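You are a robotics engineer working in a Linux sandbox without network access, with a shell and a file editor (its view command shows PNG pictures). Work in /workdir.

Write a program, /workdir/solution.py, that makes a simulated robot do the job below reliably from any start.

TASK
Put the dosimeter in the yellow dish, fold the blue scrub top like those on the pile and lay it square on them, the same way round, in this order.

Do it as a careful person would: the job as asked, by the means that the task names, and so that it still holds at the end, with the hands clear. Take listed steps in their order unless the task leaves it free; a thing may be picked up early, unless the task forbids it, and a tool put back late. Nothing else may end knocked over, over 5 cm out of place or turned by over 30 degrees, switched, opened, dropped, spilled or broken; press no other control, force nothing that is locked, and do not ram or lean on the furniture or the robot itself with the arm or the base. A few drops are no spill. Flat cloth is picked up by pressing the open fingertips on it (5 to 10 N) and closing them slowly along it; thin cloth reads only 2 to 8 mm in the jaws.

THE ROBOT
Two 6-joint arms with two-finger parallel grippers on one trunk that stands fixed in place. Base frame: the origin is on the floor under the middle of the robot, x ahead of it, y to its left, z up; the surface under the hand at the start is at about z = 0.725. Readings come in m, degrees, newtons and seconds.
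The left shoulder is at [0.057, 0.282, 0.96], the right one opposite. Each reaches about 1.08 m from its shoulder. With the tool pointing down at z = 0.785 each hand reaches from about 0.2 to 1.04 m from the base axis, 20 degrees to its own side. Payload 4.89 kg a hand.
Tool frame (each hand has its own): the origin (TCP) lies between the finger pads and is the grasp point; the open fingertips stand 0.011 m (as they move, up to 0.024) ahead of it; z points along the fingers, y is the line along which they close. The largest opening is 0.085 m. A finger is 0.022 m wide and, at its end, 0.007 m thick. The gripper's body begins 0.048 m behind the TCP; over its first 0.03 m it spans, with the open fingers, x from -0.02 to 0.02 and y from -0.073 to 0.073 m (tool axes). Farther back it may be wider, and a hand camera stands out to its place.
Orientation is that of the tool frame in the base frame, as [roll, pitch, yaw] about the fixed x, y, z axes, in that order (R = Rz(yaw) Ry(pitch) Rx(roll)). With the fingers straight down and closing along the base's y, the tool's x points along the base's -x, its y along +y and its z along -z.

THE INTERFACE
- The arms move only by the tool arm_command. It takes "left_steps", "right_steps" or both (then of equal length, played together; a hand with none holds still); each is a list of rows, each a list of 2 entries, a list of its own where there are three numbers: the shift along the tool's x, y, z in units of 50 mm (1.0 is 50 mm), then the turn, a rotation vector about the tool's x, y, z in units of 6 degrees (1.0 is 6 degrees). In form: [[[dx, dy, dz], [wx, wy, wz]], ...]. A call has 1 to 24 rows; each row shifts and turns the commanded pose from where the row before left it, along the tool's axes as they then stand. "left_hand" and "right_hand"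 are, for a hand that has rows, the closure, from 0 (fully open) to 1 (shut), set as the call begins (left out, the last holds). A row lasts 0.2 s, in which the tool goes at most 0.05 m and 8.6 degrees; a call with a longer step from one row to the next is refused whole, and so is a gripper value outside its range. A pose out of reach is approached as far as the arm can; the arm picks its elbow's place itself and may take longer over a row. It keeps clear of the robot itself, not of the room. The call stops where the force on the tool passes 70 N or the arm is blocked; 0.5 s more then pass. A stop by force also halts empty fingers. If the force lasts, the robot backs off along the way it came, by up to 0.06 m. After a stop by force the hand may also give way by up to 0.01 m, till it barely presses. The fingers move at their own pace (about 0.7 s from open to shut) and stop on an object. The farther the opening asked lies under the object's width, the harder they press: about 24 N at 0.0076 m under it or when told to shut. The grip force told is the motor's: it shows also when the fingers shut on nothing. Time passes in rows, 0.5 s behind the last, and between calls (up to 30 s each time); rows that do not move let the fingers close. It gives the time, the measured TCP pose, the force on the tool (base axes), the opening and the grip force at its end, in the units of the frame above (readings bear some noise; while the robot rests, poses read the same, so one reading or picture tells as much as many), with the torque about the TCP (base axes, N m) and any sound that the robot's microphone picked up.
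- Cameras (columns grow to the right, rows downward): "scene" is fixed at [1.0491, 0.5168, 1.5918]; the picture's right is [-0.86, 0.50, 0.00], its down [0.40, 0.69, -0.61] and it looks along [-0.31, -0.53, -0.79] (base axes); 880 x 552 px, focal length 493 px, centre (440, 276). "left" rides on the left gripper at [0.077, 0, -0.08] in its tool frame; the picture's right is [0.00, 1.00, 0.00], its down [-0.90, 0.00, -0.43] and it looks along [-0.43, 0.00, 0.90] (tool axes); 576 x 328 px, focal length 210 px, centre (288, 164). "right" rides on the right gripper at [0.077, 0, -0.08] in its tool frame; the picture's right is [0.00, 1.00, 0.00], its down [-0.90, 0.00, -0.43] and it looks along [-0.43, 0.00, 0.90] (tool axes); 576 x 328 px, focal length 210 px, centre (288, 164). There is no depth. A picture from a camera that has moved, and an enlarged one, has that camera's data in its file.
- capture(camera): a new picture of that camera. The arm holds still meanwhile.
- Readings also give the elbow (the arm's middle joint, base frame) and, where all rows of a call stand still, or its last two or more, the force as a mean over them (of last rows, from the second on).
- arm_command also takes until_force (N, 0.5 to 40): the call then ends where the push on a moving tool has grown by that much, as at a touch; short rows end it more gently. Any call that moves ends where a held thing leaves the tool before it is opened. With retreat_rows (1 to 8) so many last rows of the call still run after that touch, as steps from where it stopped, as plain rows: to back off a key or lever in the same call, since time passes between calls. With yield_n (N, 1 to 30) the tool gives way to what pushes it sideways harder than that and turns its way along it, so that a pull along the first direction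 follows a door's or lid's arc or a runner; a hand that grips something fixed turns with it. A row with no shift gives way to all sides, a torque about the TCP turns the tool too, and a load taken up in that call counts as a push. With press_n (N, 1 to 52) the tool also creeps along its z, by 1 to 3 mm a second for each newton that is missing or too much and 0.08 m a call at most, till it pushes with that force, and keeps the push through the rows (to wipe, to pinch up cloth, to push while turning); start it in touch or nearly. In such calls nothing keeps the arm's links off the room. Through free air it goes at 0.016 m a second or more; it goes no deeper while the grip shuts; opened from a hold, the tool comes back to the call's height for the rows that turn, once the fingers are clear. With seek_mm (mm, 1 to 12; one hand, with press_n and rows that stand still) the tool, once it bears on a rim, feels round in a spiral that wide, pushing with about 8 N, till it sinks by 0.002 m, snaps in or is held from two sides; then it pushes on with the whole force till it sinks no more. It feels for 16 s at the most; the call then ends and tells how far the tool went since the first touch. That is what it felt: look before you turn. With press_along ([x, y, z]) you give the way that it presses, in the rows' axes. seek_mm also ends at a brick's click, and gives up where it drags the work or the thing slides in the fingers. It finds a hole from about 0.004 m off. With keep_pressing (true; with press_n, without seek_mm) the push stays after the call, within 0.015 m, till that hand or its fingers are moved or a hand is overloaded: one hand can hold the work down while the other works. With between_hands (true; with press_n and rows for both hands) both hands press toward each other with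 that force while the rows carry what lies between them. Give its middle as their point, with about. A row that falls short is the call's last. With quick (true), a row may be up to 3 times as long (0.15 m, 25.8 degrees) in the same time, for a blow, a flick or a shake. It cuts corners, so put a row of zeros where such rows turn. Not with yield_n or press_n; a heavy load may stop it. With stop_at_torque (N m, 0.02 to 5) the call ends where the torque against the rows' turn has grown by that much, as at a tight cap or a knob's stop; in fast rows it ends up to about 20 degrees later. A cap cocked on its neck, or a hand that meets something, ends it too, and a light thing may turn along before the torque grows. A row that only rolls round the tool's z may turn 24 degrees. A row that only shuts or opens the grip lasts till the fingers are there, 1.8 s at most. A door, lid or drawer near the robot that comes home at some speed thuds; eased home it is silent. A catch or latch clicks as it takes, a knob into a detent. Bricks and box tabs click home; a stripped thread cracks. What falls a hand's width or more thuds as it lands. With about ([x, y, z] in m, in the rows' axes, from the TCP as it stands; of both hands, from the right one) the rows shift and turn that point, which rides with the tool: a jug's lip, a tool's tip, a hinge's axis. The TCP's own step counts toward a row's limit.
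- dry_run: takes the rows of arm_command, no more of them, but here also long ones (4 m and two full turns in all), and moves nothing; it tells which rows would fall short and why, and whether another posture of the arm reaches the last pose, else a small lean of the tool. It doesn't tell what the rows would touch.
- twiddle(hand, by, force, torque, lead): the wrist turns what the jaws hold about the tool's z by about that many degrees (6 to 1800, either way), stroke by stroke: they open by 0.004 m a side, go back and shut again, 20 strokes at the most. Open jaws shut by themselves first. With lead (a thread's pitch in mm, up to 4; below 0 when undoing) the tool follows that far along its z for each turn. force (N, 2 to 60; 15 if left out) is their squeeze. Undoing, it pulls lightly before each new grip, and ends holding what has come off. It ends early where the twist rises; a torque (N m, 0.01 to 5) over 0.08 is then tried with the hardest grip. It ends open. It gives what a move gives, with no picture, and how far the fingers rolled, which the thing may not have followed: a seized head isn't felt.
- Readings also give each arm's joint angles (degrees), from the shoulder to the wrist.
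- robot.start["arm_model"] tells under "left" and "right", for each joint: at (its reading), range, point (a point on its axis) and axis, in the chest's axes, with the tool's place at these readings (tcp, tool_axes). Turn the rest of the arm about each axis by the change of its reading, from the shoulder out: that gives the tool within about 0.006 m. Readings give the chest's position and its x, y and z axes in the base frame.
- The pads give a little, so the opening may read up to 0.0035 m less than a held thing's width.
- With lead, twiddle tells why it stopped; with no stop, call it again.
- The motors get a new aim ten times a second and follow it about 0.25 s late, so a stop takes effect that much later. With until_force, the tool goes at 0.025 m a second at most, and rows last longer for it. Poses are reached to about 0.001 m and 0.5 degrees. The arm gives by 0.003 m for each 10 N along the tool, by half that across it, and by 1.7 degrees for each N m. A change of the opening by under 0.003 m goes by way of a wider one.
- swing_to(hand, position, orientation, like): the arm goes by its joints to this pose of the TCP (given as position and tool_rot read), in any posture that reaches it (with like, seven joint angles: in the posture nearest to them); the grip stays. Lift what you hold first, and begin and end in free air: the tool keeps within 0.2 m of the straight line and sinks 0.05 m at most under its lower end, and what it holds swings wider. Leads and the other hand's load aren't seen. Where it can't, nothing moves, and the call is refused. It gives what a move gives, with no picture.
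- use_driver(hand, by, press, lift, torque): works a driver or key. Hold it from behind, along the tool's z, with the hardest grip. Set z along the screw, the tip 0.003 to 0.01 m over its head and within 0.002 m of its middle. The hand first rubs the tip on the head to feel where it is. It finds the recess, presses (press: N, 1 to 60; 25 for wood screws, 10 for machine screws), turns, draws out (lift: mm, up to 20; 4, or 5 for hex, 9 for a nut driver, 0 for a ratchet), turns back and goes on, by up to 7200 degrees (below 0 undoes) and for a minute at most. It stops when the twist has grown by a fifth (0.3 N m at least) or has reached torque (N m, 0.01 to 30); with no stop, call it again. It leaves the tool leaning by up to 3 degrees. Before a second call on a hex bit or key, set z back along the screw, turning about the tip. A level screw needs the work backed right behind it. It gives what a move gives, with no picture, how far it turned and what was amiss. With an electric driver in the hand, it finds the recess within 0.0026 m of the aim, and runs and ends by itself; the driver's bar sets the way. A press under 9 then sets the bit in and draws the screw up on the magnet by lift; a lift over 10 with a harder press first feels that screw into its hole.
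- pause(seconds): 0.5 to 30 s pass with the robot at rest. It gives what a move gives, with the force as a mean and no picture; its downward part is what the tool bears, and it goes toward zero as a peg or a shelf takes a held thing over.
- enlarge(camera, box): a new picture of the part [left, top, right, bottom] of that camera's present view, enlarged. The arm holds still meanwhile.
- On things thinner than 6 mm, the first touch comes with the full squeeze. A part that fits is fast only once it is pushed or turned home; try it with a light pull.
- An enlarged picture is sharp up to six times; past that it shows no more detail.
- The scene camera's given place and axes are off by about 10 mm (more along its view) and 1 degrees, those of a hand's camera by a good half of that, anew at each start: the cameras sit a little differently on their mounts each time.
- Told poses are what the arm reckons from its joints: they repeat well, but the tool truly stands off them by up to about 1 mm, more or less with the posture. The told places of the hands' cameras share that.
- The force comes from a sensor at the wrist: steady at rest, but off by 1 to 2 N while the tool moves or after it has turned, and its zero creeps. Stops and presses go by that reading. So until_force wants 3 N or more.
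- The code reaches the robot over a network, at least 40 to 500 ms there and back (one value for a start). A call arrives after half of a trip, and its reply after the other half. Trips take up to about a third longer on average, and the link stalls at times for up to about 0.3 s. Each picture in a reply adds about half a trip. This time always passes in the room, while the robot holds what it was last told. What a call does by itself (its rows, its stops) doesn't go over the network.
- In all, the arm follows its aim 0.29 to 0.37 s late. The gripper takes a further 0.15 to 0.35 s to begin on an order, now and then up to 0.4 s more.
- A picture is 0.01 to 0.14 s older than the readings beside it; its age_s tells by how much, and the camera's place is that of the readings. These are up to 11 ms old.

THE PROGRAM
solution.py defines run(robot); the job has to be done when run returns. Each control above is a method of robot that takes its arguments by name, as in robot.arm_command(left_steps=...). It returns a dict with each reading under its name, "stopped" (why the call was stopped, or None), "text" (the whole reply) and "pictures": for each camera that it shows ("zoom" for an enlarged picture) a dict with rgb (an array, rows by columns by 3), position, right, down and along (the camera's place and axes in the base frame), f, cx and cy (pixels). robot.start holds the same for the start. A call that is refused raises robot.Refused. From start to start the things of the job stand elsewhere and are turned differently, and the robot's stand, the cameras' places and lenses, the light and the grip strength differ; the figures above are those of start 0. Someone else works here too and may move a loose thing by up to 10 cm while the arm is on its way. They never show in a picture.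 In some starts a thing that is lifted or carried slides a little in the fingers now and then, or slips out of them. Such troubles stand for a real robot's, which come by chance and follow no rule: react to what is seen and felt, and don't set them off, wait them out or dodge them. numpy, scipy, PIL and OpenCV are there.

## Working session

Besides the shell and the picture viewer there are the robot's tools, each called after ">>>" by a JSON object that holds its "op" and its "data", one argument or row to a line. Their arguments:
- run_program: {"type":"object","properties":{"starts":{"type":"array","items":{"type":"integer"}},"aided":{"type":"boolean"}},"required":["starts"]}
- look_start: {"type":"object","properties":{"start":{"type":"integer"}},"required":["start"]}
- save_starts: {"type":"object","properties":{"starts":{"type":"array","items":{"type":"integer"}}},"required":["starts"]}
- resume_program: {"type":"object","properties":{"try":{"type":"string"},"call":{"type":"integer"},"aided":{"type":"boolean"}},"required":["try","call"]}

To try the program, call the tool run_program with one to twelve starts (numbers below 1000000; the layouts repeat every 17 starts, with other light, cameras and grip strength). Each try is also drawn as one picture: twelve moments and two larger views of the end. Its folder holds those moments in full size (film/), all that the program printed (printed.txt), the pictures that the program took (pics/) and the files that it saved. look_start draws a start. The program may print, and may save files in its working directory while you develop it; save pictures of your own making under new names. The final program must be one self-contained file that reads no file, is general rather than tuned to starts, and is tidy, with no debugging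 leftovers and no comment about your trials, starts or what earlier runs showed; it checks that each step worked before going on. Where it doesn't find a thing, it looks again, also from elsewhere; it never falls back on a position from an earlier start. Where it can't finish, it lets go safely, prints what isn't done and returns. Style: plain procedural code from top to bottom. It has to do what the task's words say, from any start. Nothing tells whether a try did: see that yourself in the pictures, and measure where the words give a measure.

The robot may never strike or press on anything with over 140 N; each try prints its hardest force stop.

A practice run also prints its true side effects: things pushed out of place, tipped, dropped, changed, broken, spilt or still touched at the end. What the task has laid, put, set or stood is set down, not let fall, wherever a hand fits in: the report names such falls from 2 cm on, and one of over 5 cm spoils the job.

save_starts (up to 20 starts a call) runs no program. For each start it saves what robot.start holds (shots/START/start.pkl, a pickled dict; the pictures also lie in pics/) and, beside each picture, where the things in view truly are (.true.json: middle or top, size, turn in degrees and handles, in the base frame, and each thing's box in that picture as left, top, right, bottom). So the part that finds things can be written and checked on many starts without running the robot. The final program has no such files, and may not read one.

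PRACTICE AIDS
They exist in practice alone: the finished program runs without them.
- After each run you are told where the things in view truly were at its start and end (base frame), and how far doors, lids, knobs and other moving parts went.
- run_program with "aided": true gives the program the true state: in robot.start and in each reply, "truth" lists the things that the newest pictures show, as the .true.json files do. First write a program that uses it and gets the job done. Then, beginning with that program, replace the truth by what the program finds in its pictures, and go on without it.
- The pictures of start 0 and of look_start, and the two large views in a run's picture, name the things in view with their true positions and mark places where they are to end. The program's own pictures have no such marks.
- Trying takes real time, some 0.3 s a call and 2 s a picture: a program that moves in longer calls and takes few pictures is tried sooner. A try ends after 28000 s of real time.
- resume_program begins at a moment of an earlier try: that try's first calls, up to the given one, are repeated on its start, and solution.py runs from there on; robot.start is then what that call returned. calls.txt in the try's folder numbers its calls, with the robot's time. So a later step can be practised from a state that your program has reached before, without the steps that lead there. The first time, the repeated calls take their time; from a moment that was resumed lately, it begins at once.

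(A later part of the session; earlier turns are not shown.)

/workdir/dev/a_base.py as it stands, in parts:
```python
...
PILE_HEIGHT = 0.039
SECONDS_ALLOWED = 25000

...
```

>>> {"op": "run_program", "data": {
  "starts": [114,115,116,117,118,128]
}}

```text
start 114: the program ran to its end; ended at 348 s after 171 calls; force stops 0; side effects: none; picture: runs/022_start114/film.png
truly, at the start (base frame, m): dosimeter middle [0.747, 0.132, 0.733], turned -19.0 degrees; dosimeter dish top [0.766, -0.356, 0.729], turned -57.0 degrees; blue scrub top middle [0.792, 0.503, 0.764], its own corners (two of the hem, then the upper outer ends) [[0.663, 0.535, 0.727], [0.744, 0.517, 0.727], [0.785, 0.434, 0.726], [0.701, 0.616, 0.726]], the middle of its top edge [0.913, 0.504, 0.727], 14% lying open; folded blue scrub top middle [0.833, -0.094, 0.754], turned -95.0 degrees; folded blue scrub top middle [0.838, -0.097, 0.734], turned -98.0 degrees; yellow dish middle [0.766, -0.356, 0.736], turned -57.0 degrees
truly, at the end (base frame, m): dosimeter middle [0.766, -0.356, 0.737], turned -54.0 degrees; dosimeter dish top [0.766, -0.356, 0.729], turned -57.0 degrees; blue scrub top middle [0.819, -0.094, 0.774], its own corners (two of the hem, then the upper outer ends) [[0.987, -0.046, 0.766], [0.971, -0.135, 0.766], [0.894, -0.038, 0.765], [0.86, -0.151, 0.773]], the middle of its top edge [0.994, -0.103, 0.766], 28% lying open
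The dosimeter is in the dish, and the scrub top lies folded on the pile.

start 115: the program ran to its end; ended at 368 s after 193 calls; force stops 0; side effects: none; picture: runs/022_start115/film.png
truly, at the start (base frame, m): dosimeter middle [0.765, -0.252, 0.733], turned 4.0 degrees; dosimeter dish top [0.672, -0.759, 0.729], turned -99.0 degrees; blue scrub top middle [0.847, 0.021, 0.764], its own corners (two of the hem, then the upper outer ends) [[0.732, 0.086, 0.727], [0.805, 0.048, 0.727], [0.822, -0.044, 0.726], [0.79, 0.154, 0.726]], the middle of its top edge [0.964, -0.01, 0.727], 14% lying open
truly, at the end (base frame, m): dosimeter middle [0.672, -0.758, 0.737], turned -39.0 degrees; dosimeter dish top [0.672, -0.759, 0.729], turned -99.0 degrees; blue scrub top middle [0.819, -0.496, 0.775], its own corners (two of the hem, then the upper outer ends) [[0.954, -0.468, 0.766], [0.972, -0.545, 0.766], [0.879, -0.432, 0.765], [0.874, -0.508, 0.783]], the middle of its top edge [1.001, -0.499, 0.766], 28% lying open
The dosimeter is in the dish, and the scrub top lies folded on the pile.

start 116: the program ran to its end; ended at 507 s after 260 calls; force stops 0; side effects: none; picture: runs/022_start116/film.png
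truly, at the start (base frame, m): dosimeter middle [0.804, 0.18, 0.733], turned -124.0 degrees; dosimeter dish top [0.76, -0.39, 0.729], turned -101.0 degrees; blue scrub top middle [0.948, 0.441, 0.764], its own corners (two of the hem, then the upper outer ends) [[0.828, 0.497, 0.727], [0.904, 0.465, 0.727], [0.928, 0.375, 0.726], [0.881, 0.57, 0.726]], the middle of its top edge [1.067, 0.42, 0.727], 14% lying open; folded blue scrub top middle [0.871, -0.14, 0.754], turned -84.0 degrees; folded blue scrub top middle [0.874, -0.131, 0.734], turned -87.0 degrees; yellow dish middle [0.76, -0.39, 0.736], turned -101.0 degrees
truly, at the end (base frame, m): dosimeter middle [0.759, -0.389, 0.737], turned -161.0 degrees; dosimeter dish top [0.76, -0.39, 0.729], turned -101.0 degrees; blue scrub top middle [0.856, -0.135, 0.776], its own corners (two of the hem, then the upper outer ends) [[0.976, -0.083, 0.766], [0.997, -0.158, 0.779], [0.927, -0.067, 0.765], [0.915, -0.147, 0.771]], the middle of its top edge [1.032, -0.125, 0.766], 28% lying open
The fold is crooked.
The dosimeter is in the dish, and the scrub top lies folded on the pile.

start 117: the program ran to its end; ended at 371 s after 179 calls; force stops 0; side effects: none; picture: runs/022_start117/film.png
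truly, at the start (base frame, m): dosimeter middle [0.653, 0.169, 0.733], turned -60.0 degrees; dosimeter dish top [0.709, -0.34, 0.729], turned -92.0 degrees; blue scrub top middle [0.884, 0.52, 0.764], its own corners (two of the hem, then the upper outer ends) [[0.755, 0.549, 0.727], [0.836, 0.533, 0.727], [0.879, 0.45, 0.726], [0.791, 0.631, 0.726]], the middle of its top edge [1.005, 0.524, 0.727], 14% lying open; folded blue scrub top middle [0.785, -0.094, 0.754], turned -87.0 degrees; folded blue scrub top middle [0.789, -0.088, 0.734], turned -90.0 degrees; yellow dish middle [0.709, -0.34, 0.736], turned -92.0 degrees
truly, at the end (base frame, m): dosimeter middle [0.708, -0.34, 0.737], turned -98.0 degrees; dosimeter dish top [0.709, -0.34, 0.729], turned -92.0 degrees; blue scrub top middle [0.766, -0.095, 0.776], its own corners (two of the hem, then the upper outer ends) [[0.895, -0.054, 0.768], [0.918, -0.136, 0.766], [0.826, -0.023, 0.765], [0.812, -0.114, 0.783]], the middle of its top edge [0.944, -0.085, 0.766], 28% lying open
The dosimeter is in the dish, and the scrub top lies folded on the pile.

start 118: the program ran to its end; ended at 361 s after 175 calls; force stops 0; side effects: none; picture: runs/022_start118/film.png
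truly, at the start (base frame, m): dosimeter middle [0.731, 0.184, 0.733], turned 113.0 degrees; dosimeter dish top [0.778, -0.326, 0.729], turned -114.0 degrees; blue scrub top middle [0.857, 0.532, 0.764], its own corners (two of the hem, then the upper outer ends) [[0.735, 0.584, 0.727], [0.812, 0.554, 0.727], [0.84, 0.465, 0.726], [0.786, 0.658, 0.726]], the middle of its top edge [0.977, 0.514, 0.727], 14% lying open
truly, at the end (base frame, m): dosimeter middle [0.778, -0.325, 0.737], turned 79.0 degrees; dosimeter dish top [0.778, -0.326, 0.729], turned -114.0 degrees; blue scrub top middle [0.856, -0.076, 0.775], its own corners (two of the hem, then the upper outer ends) [[1.001, -0.019, 0.766], [1.003, -0.103, 0.766], [0.911, -0.017, 0.765], [0.905, -0.076, 0.78]], the middle of its top edge [1.029, -0.056, 0.766], 28% lying open
The dosimeter is in the dish, and the scrub top lies folded on the pile.

start 128: the program ran to its end; ended at 384 s after 207 calls; force stops 0; side effects: none; picture: runs/022_start128/film.png
truly, at the start (base frame, m): dosimeter middle [0.644, -0.092, 0.733], turned 65.0 degrees; dosimeter dish top [0.66, -0.578, 0.729], turned -56.0 degrees; blue scrub top middle [0.893, 0.21, 0.764], its own corners (two of the hem, then the upper outer ends) [[0.771, 0.26, 0.727], [0.848, 0.232, 0.727], [0.877, 0.143, 0.726], [0.82, 0.335, 0.726]], the middle of its top edge [1.014, 0.194, 0.727], 14% lying open; yellow dish middle [0.66, -0.578, 0.736], turned -56.0 degrees; folded blue scrub top middle [0.912, -0.308, 0.754], turned -95.0 degrees; folded blue scrub top middle [0.917, -0.31, 0.734], turned -97.0 degrees
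truly, at the end (base frame, m): dosimeter middle [0.66, -0.577, 0.737], turned 21.0 degrees; dosimeter dish top [0.66, -0.578, 0.729], turned -56.0 degrees; blue scrub top middle [0.902, -0.313, 0.775], its own corners (two of the hem, then the upper outer ends) [[1.046, -0.254, 0.766], [1.049, -0.349, 0.766], [0.965, -0.253, 0.765], [0.954, -0.316, 0.778]], the middle of its top edge [1.079, -0.305, 0.766], 29% lying open
The dosimeter is in the dish, and the scrub top lies folded on the pile.
```

```bash
cd /workdir; for d in runs/022_*; do echo $d $(stat -c %y $d/film.png | cut -c12-19) $(ls -t --full-time $d/pics | sed -n 2p | awk '{print $7}' | cut -c1-8); done; timeout 150 python3 dev/fin.py runs/022_*
```

```text
runs/022_start114 00:00:00 00:00:00
runs/022_start115 00:00:00 00:00:00
runs/022_start116 00:00:00 00:00:00
runs/022_start117 00:00:00 00:00:00
runs/022_start118 00:00:00 00:00:00
runs/022_start128 00:00:00 00:00:00
114 L[ 0.4 -0.8 -2. ] R[-2.2 -0.8 -1. ] near[-0.9 -0.5 -1.7] neck[ 1.1 -0.3] top3.1 out2.0 pile neck [ 991. -115.] true c [0.833, -0.094] [ 0.3 17.5]
115 L[-1.1 -0.3 -0.7] R[-0.9  0.1 -0.3] near[-0.5 -0.3 -0.1] neck[-0.7 -0.7] top3.3 out0.9 pile neck [ 999. -310.] true c [0.828, -0.488] [-18.1  18.3]
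116 L[-0.6 -0.4 -1. ] R[ 0.2 -0.6 -1.6] near[-0.3  0.1  0.1] neck[ 0.  -1.2] top3.3 out1.2 pile neck [1031. -125.] true c [0.871, -0.14] [ 0.  17.7]
117 L[-1.2 -0.4 -1.2] R[ 0.  -0.2 -0.2] near[-0.4 -0.2 -0.4] neck[-0.7 -1.3] top3.5 out0.2 pile neck [946. -87.] true c [0.785, -0.094] [ 0.  17.7]
118 L[0.  0.  0.4] R[ 0.4 -0.2 -0.2] near[-0.6 -0.4 -1.4] neck[-0.3 -0.9] top3.3 out0.8 pile neck [1036.  -57.] true c [0.86, -0.075] [ 0.2 19.3]
128 L[-0.3 -0.1  0.1] R[0.9 0.3 0.1] near[-0.6 -0.2 -1. ] neck[-0.6 -0.4] top3.3 out1.1 pile neck [1075. -259.] true c [0.912, -0.308] [-5.6 17.6]
```

```bash
cd /workdir/dev; sed 's/^SECONDS_ALLOWED = 25000/SECONDS_ALLOWED = 5800/' final2.txt > ../solution.py; grep -n "^SECONDS_ALLOWED" ../solution.py
```

```text
28:SECONDS_ALLOWED = 5800
```

View /workdir/pics/s.png

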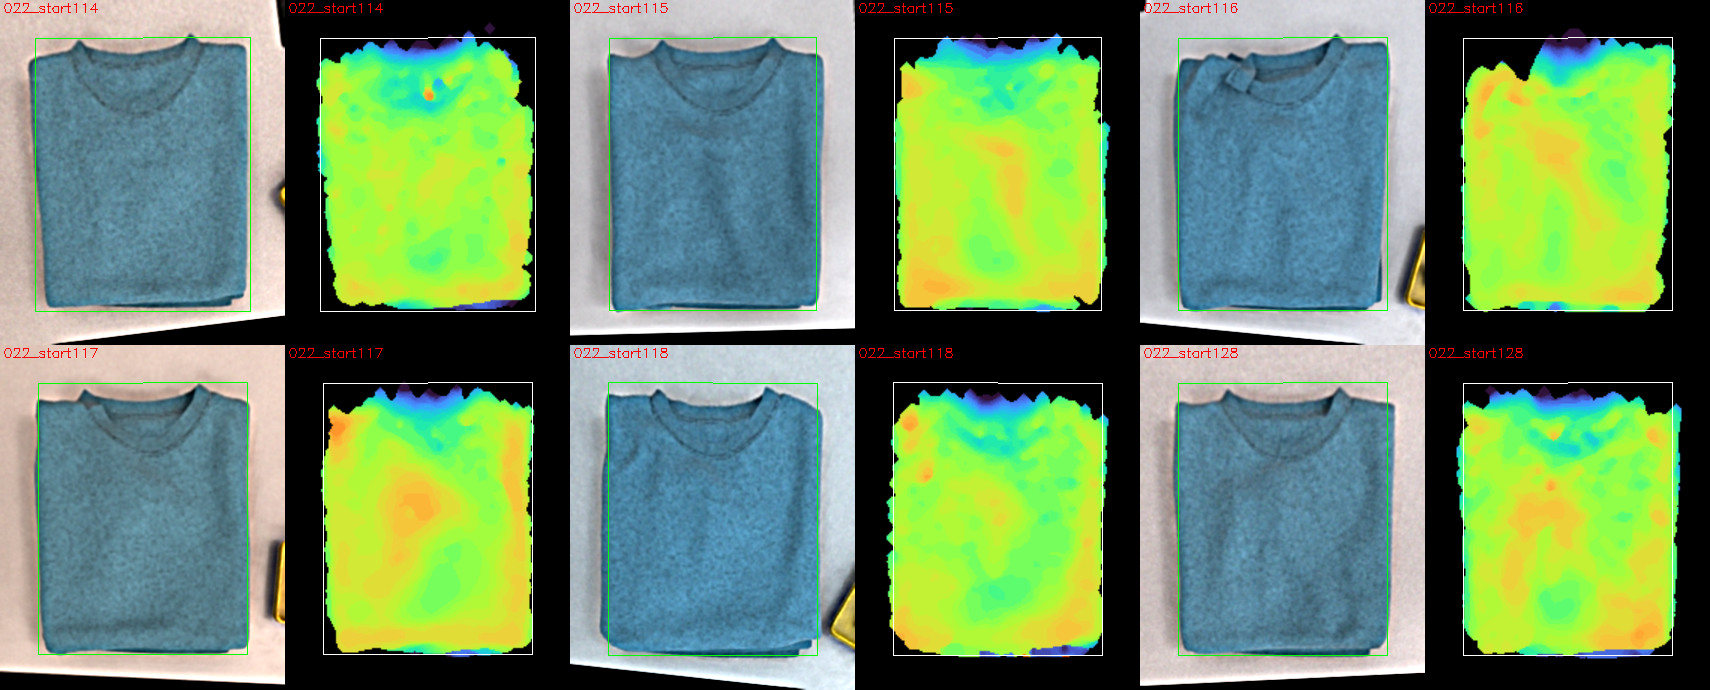

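>>> {"op": "run_program", "data": {
  "starts": [119,120,124,125]
}}

```text
start 119: the program ran to its end; ended at 346 s after 168 calls; force stops 0; side effects: none; picture: runs/023_start119/film.png
truly, at the start (base frame, m): dosimeter middle [0.78, 0.084, 0.733], turned -70.0 degrees; dosimeter dish top [0.823, -0.502, 0.729], turned -117.0 degrees; blue scrub top middle [0.915, 0.372, 0.764], its own corners (two of the hem, then the upper outer ends) [[0.805, 0.446, 0.727], [0.875, 0.402, 0.727], [0.886, 0.309, 0.726], [0.868, 0.509, 0.726]], the middle of its top edge [1.03, 0.333, 0.727], 14% lying open; folded blue scrub top middle [0.847, -0.222, 0.754], turned -86.0 degrees; folded blue scrub top middle [0.851, -0.215, 0.734], turned -88.0 degrees
truly, at the end (base frame, m): dosimeter middle [0.822, -0.501, 0.737], turned -111.0 degrees; dosimeter dish top [0.823, -0.502, 0.729], turned -117.0 degrees; blue scrub top middle [0.825, -0.232, 0.774], its own corners (two of the hem, then the upper outer ends) [[0.985, -0.142, 0.766], [0.977, -0.244, 0.766], [0.883, -0.168, 0.765], [0.866, -0.268, 0.78]], the middle of its top edge [0.997, -0.219, 0.766], 28% lying open
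The dosimeter is in the dish, and the scrub top lies folded on the pile.

start 120: the program ran to its end; ended at 336 s after 183 calls; force stops 0; side effects: none; picture: runs/023_start120/film.png
truly, at the start (base frame, m): dosimeter middle [0.769, 0.104, 0.733], turned 138.0 degrees; dosimeter dish top [0.819, -0.467, 0.729], turned -87.0 degrees; blue scrub top middle [0.869, 0.298, 0.764], its own corners (two of the hem, then the upper outer ends) [[0.744, 0.341, 0.727], [0.823, 0.317, 0.727], [0.856, 0.23, 0.726], [0.788, 0.419, 0.726]], the middle of its top edge [0.99, 0.289, 0.727], 14% lying open; folded blue scrub top middle [0.854, -0.203, 0.754], turned -88.0 degrees; folded blue scrub top middle [0.86, -0.198, 0.734], turned -91.0 degrees
truly, at the end (base frame, m): dosimeter middle [0.819, -0.467, 0.737], turned 98.0 degrees; dosimeter dish top [0.819, -0.467, 0.729], turned -87.0 degrees; blue scrub top middle [0.837, -0.208, 0.776], its own corners (two of the hem, then the upper outer ends) [[1.01, -0.122, 0.767], [0.994, -0.235, 0.766], [0.904, -0.143, 0.765], [0.883, -0.221, 0.774]], the middle of its top edge [1.005, -0.206, 0.771], 27% lying open
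The dosimeter is in the dish, and the scrub top lies folded on the pile.

start 124: the program ran to its end; ended at 481 s after 210 calls; force stops 0; side effects: none; picture: runs/023_start124/film.png
truly, at the start (base frame, m): dosimeter middle [0.744, 0.053, 0.733], turned 151.0 degrees; dosimeter dish top [0.778, -0.438, 0.729], turned -76.0 degrees; blue scrub top middle [0.879, 0.447, 0.764], its own corners (two of the hem, then the upper outer ends) [[0.747, 0.452, 0.727], [0.829, 0.452, 0.727], [0.887, 0.378, 0.726], [0.767, 0.54, 0.726]], the middle of its top edge [0.998, 0.474, 0.727], 14% lying open
truly, at the end (base frame, m): dosimeter middle [0.779, -0.437, 0.737], turned 114.0 degrees; dosimeter dish top [0.778, -0.438, 0.729], turned -76.0 degrees; blue scrub top middle [0.719, 0.265, 0.687], its own corners (two of the hem, then the upper outer ends) [[0.929, 0.0, 0.735], [0.99, 0.445, 0.733], [0.588, 0.472, 0.634], [0.574, 0.006, 0.562]], the middle of its top edge [0.603, 0.317, 0.501], 58% lying open
The fold is crooked.
The fold is crooked.
The scrub top does not lie neatly folded on the pile: the time is up.

start 125: the program ran to its end; ended at 356 s after 179 calls; force stops 0; side effects: none; picture: runs/023_start125/film.png
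truly, at the start (base frame, m): dosimeter middle [0.836, 0.045, 0.733], turned -170.0 degrees; dosimeter dish top [0.808, -0.513, 0.729], turned -64.0 degrees; blue scrub top middle [0.901, 0.31, 0.764], its own corners (two of the hem, then the upper outer ends) [[0.8, 0.394, 0.727], [0.865, 0.344, 0.727], [0.865, 0.25, 0.726], [0.869, 0.451, 0.726]], the middle of its top edge [1.011, 0.258, 0.727], 14% lying open; folded blue scrub top middle [0.877, -0.247, 0.754], turned -92.0 degrees; folded blue scrub top middle [0.882, -0.247, 0.734], turned -95.0 degrees
truly, at the end (base frame, m): dosimeter middle [0.806, -0.512, 0.737], turned 153.0 degrees; dosimeter dish top [0.808, -0.513, 0.729], turned -64.0 degrees; blue scrub top middle [0.851, -0.251, 0.775], its own corners (two of the hem, then the upper outer ends) [[1.03, -0.189, 0.766], [0.999, -0.303, 0.766], [0.918, -0.2, 0.765], [0.896, -0.286, 0.775]], the middle of its top edge [1.019, -0.264, 0.768], 28% lying open
The dosimeter is in the dish, and the scrub top lies folded on the pile.
```

```bash
cd /workdir; cp dev/final2.txt solution.py; grep -n "^SECONDS_ALLOWED" solution.py; timeout 100 python3 dev/fin.py runs/023_start119 runs/023_start120 runs/023_start125; cp pics/s.png pics/fin23.png; cat dev/hf2.py | head -50; timeout 100 python3 dev/hf2.py runs/023_* runs/022_* runs/021_start107
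```

```text
28:SECONDS_ALLOWED = 25000
119 L[-1.4 -0.6 -0.8] R[-0.8  0.8  0.2] near[-0.8 -0.4 -0.4] neck[-0.9  0.8] top3.3 out1.4 pile neck [1006. -212.] true c [0.847, -0.222] [ 0.  17.6]
120 L[-0.1 -1.1 -1.7] R[-1.7 -0.5 -1.3] near[-0.9 -0.5 -0.5] neck[-0.6  0.8] top3.5 out0.1 pile neck [1017. -206.] true c [0.854, -0.203] [ 0.4 17.8]
125 L[-0.8 -1.2 -1.8] R[-1.8  0.  -2. ] near[-1.2 -0.4  0. ] neck[-0.6  1.3] top3.3 out0.8 pile neck [1035. -260.] true c [0.87, -0.21] [ 3.8 18.4]
exec(open('/workdir/dev/clean.py').read())
for d in sys.argv[1:]:
    P,l=setup(d)
    for i,p in enumerate(P[:-1]):
        if p[0]>100 and p[1]=='left' and P[i+1][1]=='leftZ' and P[i-1][1]=='right' and p[0]-P[i-1][0]<4:
            state['pile']=find_pile(CV(P[i-1])) or state['pile']; o=find_loose_cloth(CV(p))
            e={h:o[np.argmax(o@unit(35*SIDE[h]))] for h in HANDS}; fold=far_edge({'origin':sum(e.values())/2,'heading':facing(e)+180},o)
            top=find_neckline(CV(P[i+1]),dict(origin=place(fold,(0,-FOLDED)),heading=fold['heading']),TABLE+.012)
            s=snap(top,o,COLLAR,.012); a,dn=local(fold,s['origin'])
            print(d[-3:],p[0],'L %.3f aside %.3f w %.3f skew %.1f head %.0f'%(-dn,a,fold['width'],wrap(s['heading']-fold['heading']),fold['heading']),'pile',middle_of(state['pile'])[:2].round(3))
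119 163 L 0.362 aside 0.009 w 0.495 skew 1.4 head 177 pile [ 0.842 -0.222]
120 178 L 0.359 aside 0.008 w 0.499 skew 0.7 head 177 pile [ 0.853 -0.203]
124 161 L 0.388 aside -0.033 w 0.501 skew -6.8 head 175 pile [ 0.926 -0.194]
124 212 L 0.395 aside 0.003 w 0.497 skew 0.7 head 174 pile [ 0.926 -0.194]
125 162 L 0.359 aside 0.012 w 0.491 skew 1.3 head 175 pile [ 0.869 -0.21 ]
114 167 L 0.361 aside -0.001 w 0.488 skew -0.1 head 174 pile [ 0.832 -0.094]
115 168 L 0.368 aside -0.009 w 0.494 skew -1.3 head 182 pile [ 0.833 -0.307]
116 174 L 0.399 aside -0.033 w 0.497 skew -5.0 head 170 pile [ 0.867 -0.141]
116 225 L 0.377 aside -0.014 w 0.485 skew -1.7 head 170 pile [ 0.867 -0.141]
117 163 L 0.365 aside -0.003 w 0.488 skew -1.1 head 175 pile [ 0.781 -0.095]
118 162 L 0.366 aside 0.003 w 0.491 skew 0.3 head 171 pile [ 0.871 -0.076]
128 172 L 0.364 aside -0.002 w 0.486 skew -0.4 head 181 pile [ 0.909 -0.252]
107 163 L 0.411 aside 0.020 w 0.490 skew 1.8 head 175 pile [ 0.926 -0.194]
107 527 L 0.374 aside 0.037 w 0.504 skew 5.8 head 176 pile [ 0.926 -0.194]
```

View /workdir/pics/fin23.png

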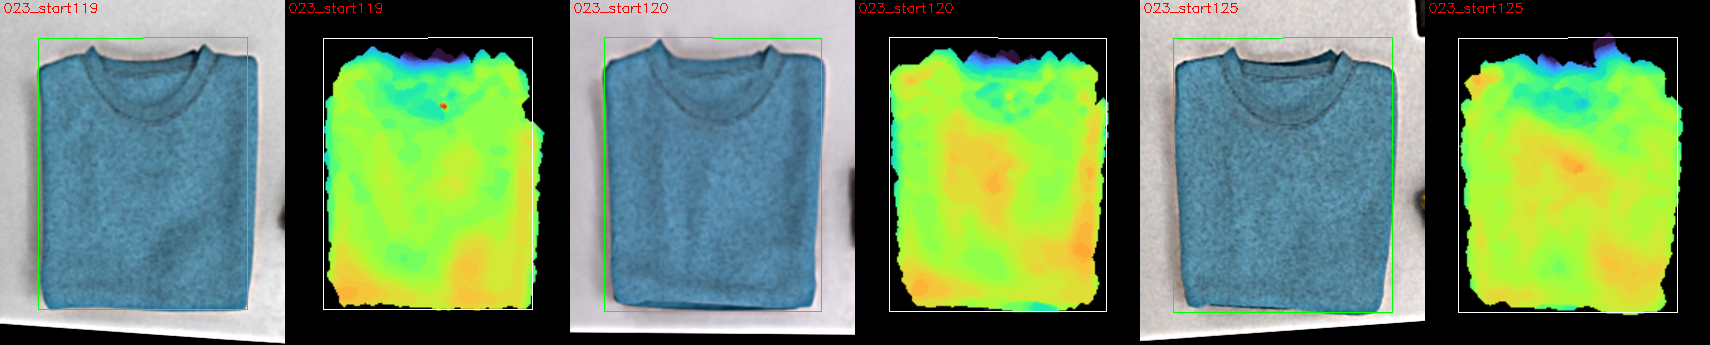

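View /workdir/runs/023_start124/film.png

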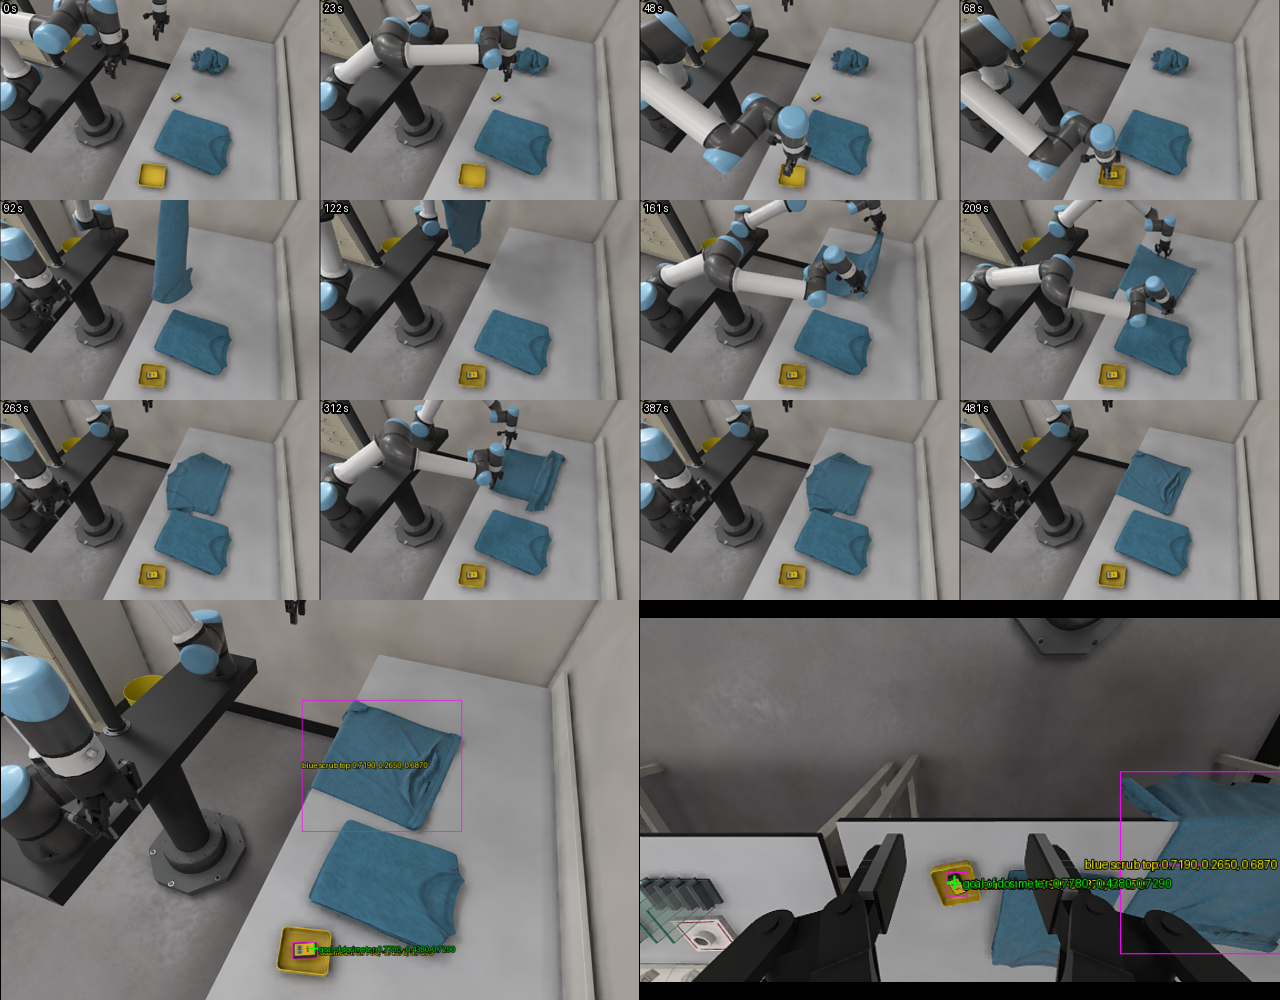

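```bash
cd /workdir; python3 -c "
import importlib.util
sp=importlib.util.spec_from_file_location('s','solution.py'); m=importlib.util.module_from_spec(sp); sp.loader.exec_module(m); print(m.run, m.SECONDS_ALLOWED)"; cmp solution.py dev/final2.txt && echo same; grep -n -i -E "open\(|imwrite|\.save|pickle|truth|debug|start [0-9]|trial" solution.py; grep -n "#" solution.py; grep -n "print(" solution.py; grep -i -l -E "slip|slid out|left the tool|leaves the tool" runs/022_*/calls.txt runs/023_*/calls.txt; tail -n 3 runs/023_start124/calls.txt | cut -c1-200
```

```text
<function run at 0x7f4daed7da80> 25000
same
41:# ---------------------------------------------------------------- geometry
171:# ---------------------------------------------------------------- motion
253:# ---------------------------------------------------------------- pictures
364:# ---------------------------------------------------------------- the bench and the cloth in pictures
369:# Half of the top's edge, from the back of the neck round to the hem: (across, down from the neck points).
592:# ---------------------------------------------------------------- looking round, and the dosimeter
732:# ---------------------------------------------------------------- holding cloth
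843:# ---------------------------------------------------------------- spreading and folding
1077:# ---------------------------------------------------------------- the pile
1199:# ---------------------------------------------------------------- the job
1070:        print("The fold is crooked.")
1242:            print(f"Folding anew, since {trouble}.")
1254:        print("The dosimeter is in the dish, and the scrub top lies folded on the pile.")
1256:        print(f"{undone}: {trouble}.")
1261:            print(f"In leaving the bench, {trouble}.")
208 474.8 s arm_command
209 479.0 s arm_command
210 480.8 s arm_command
```

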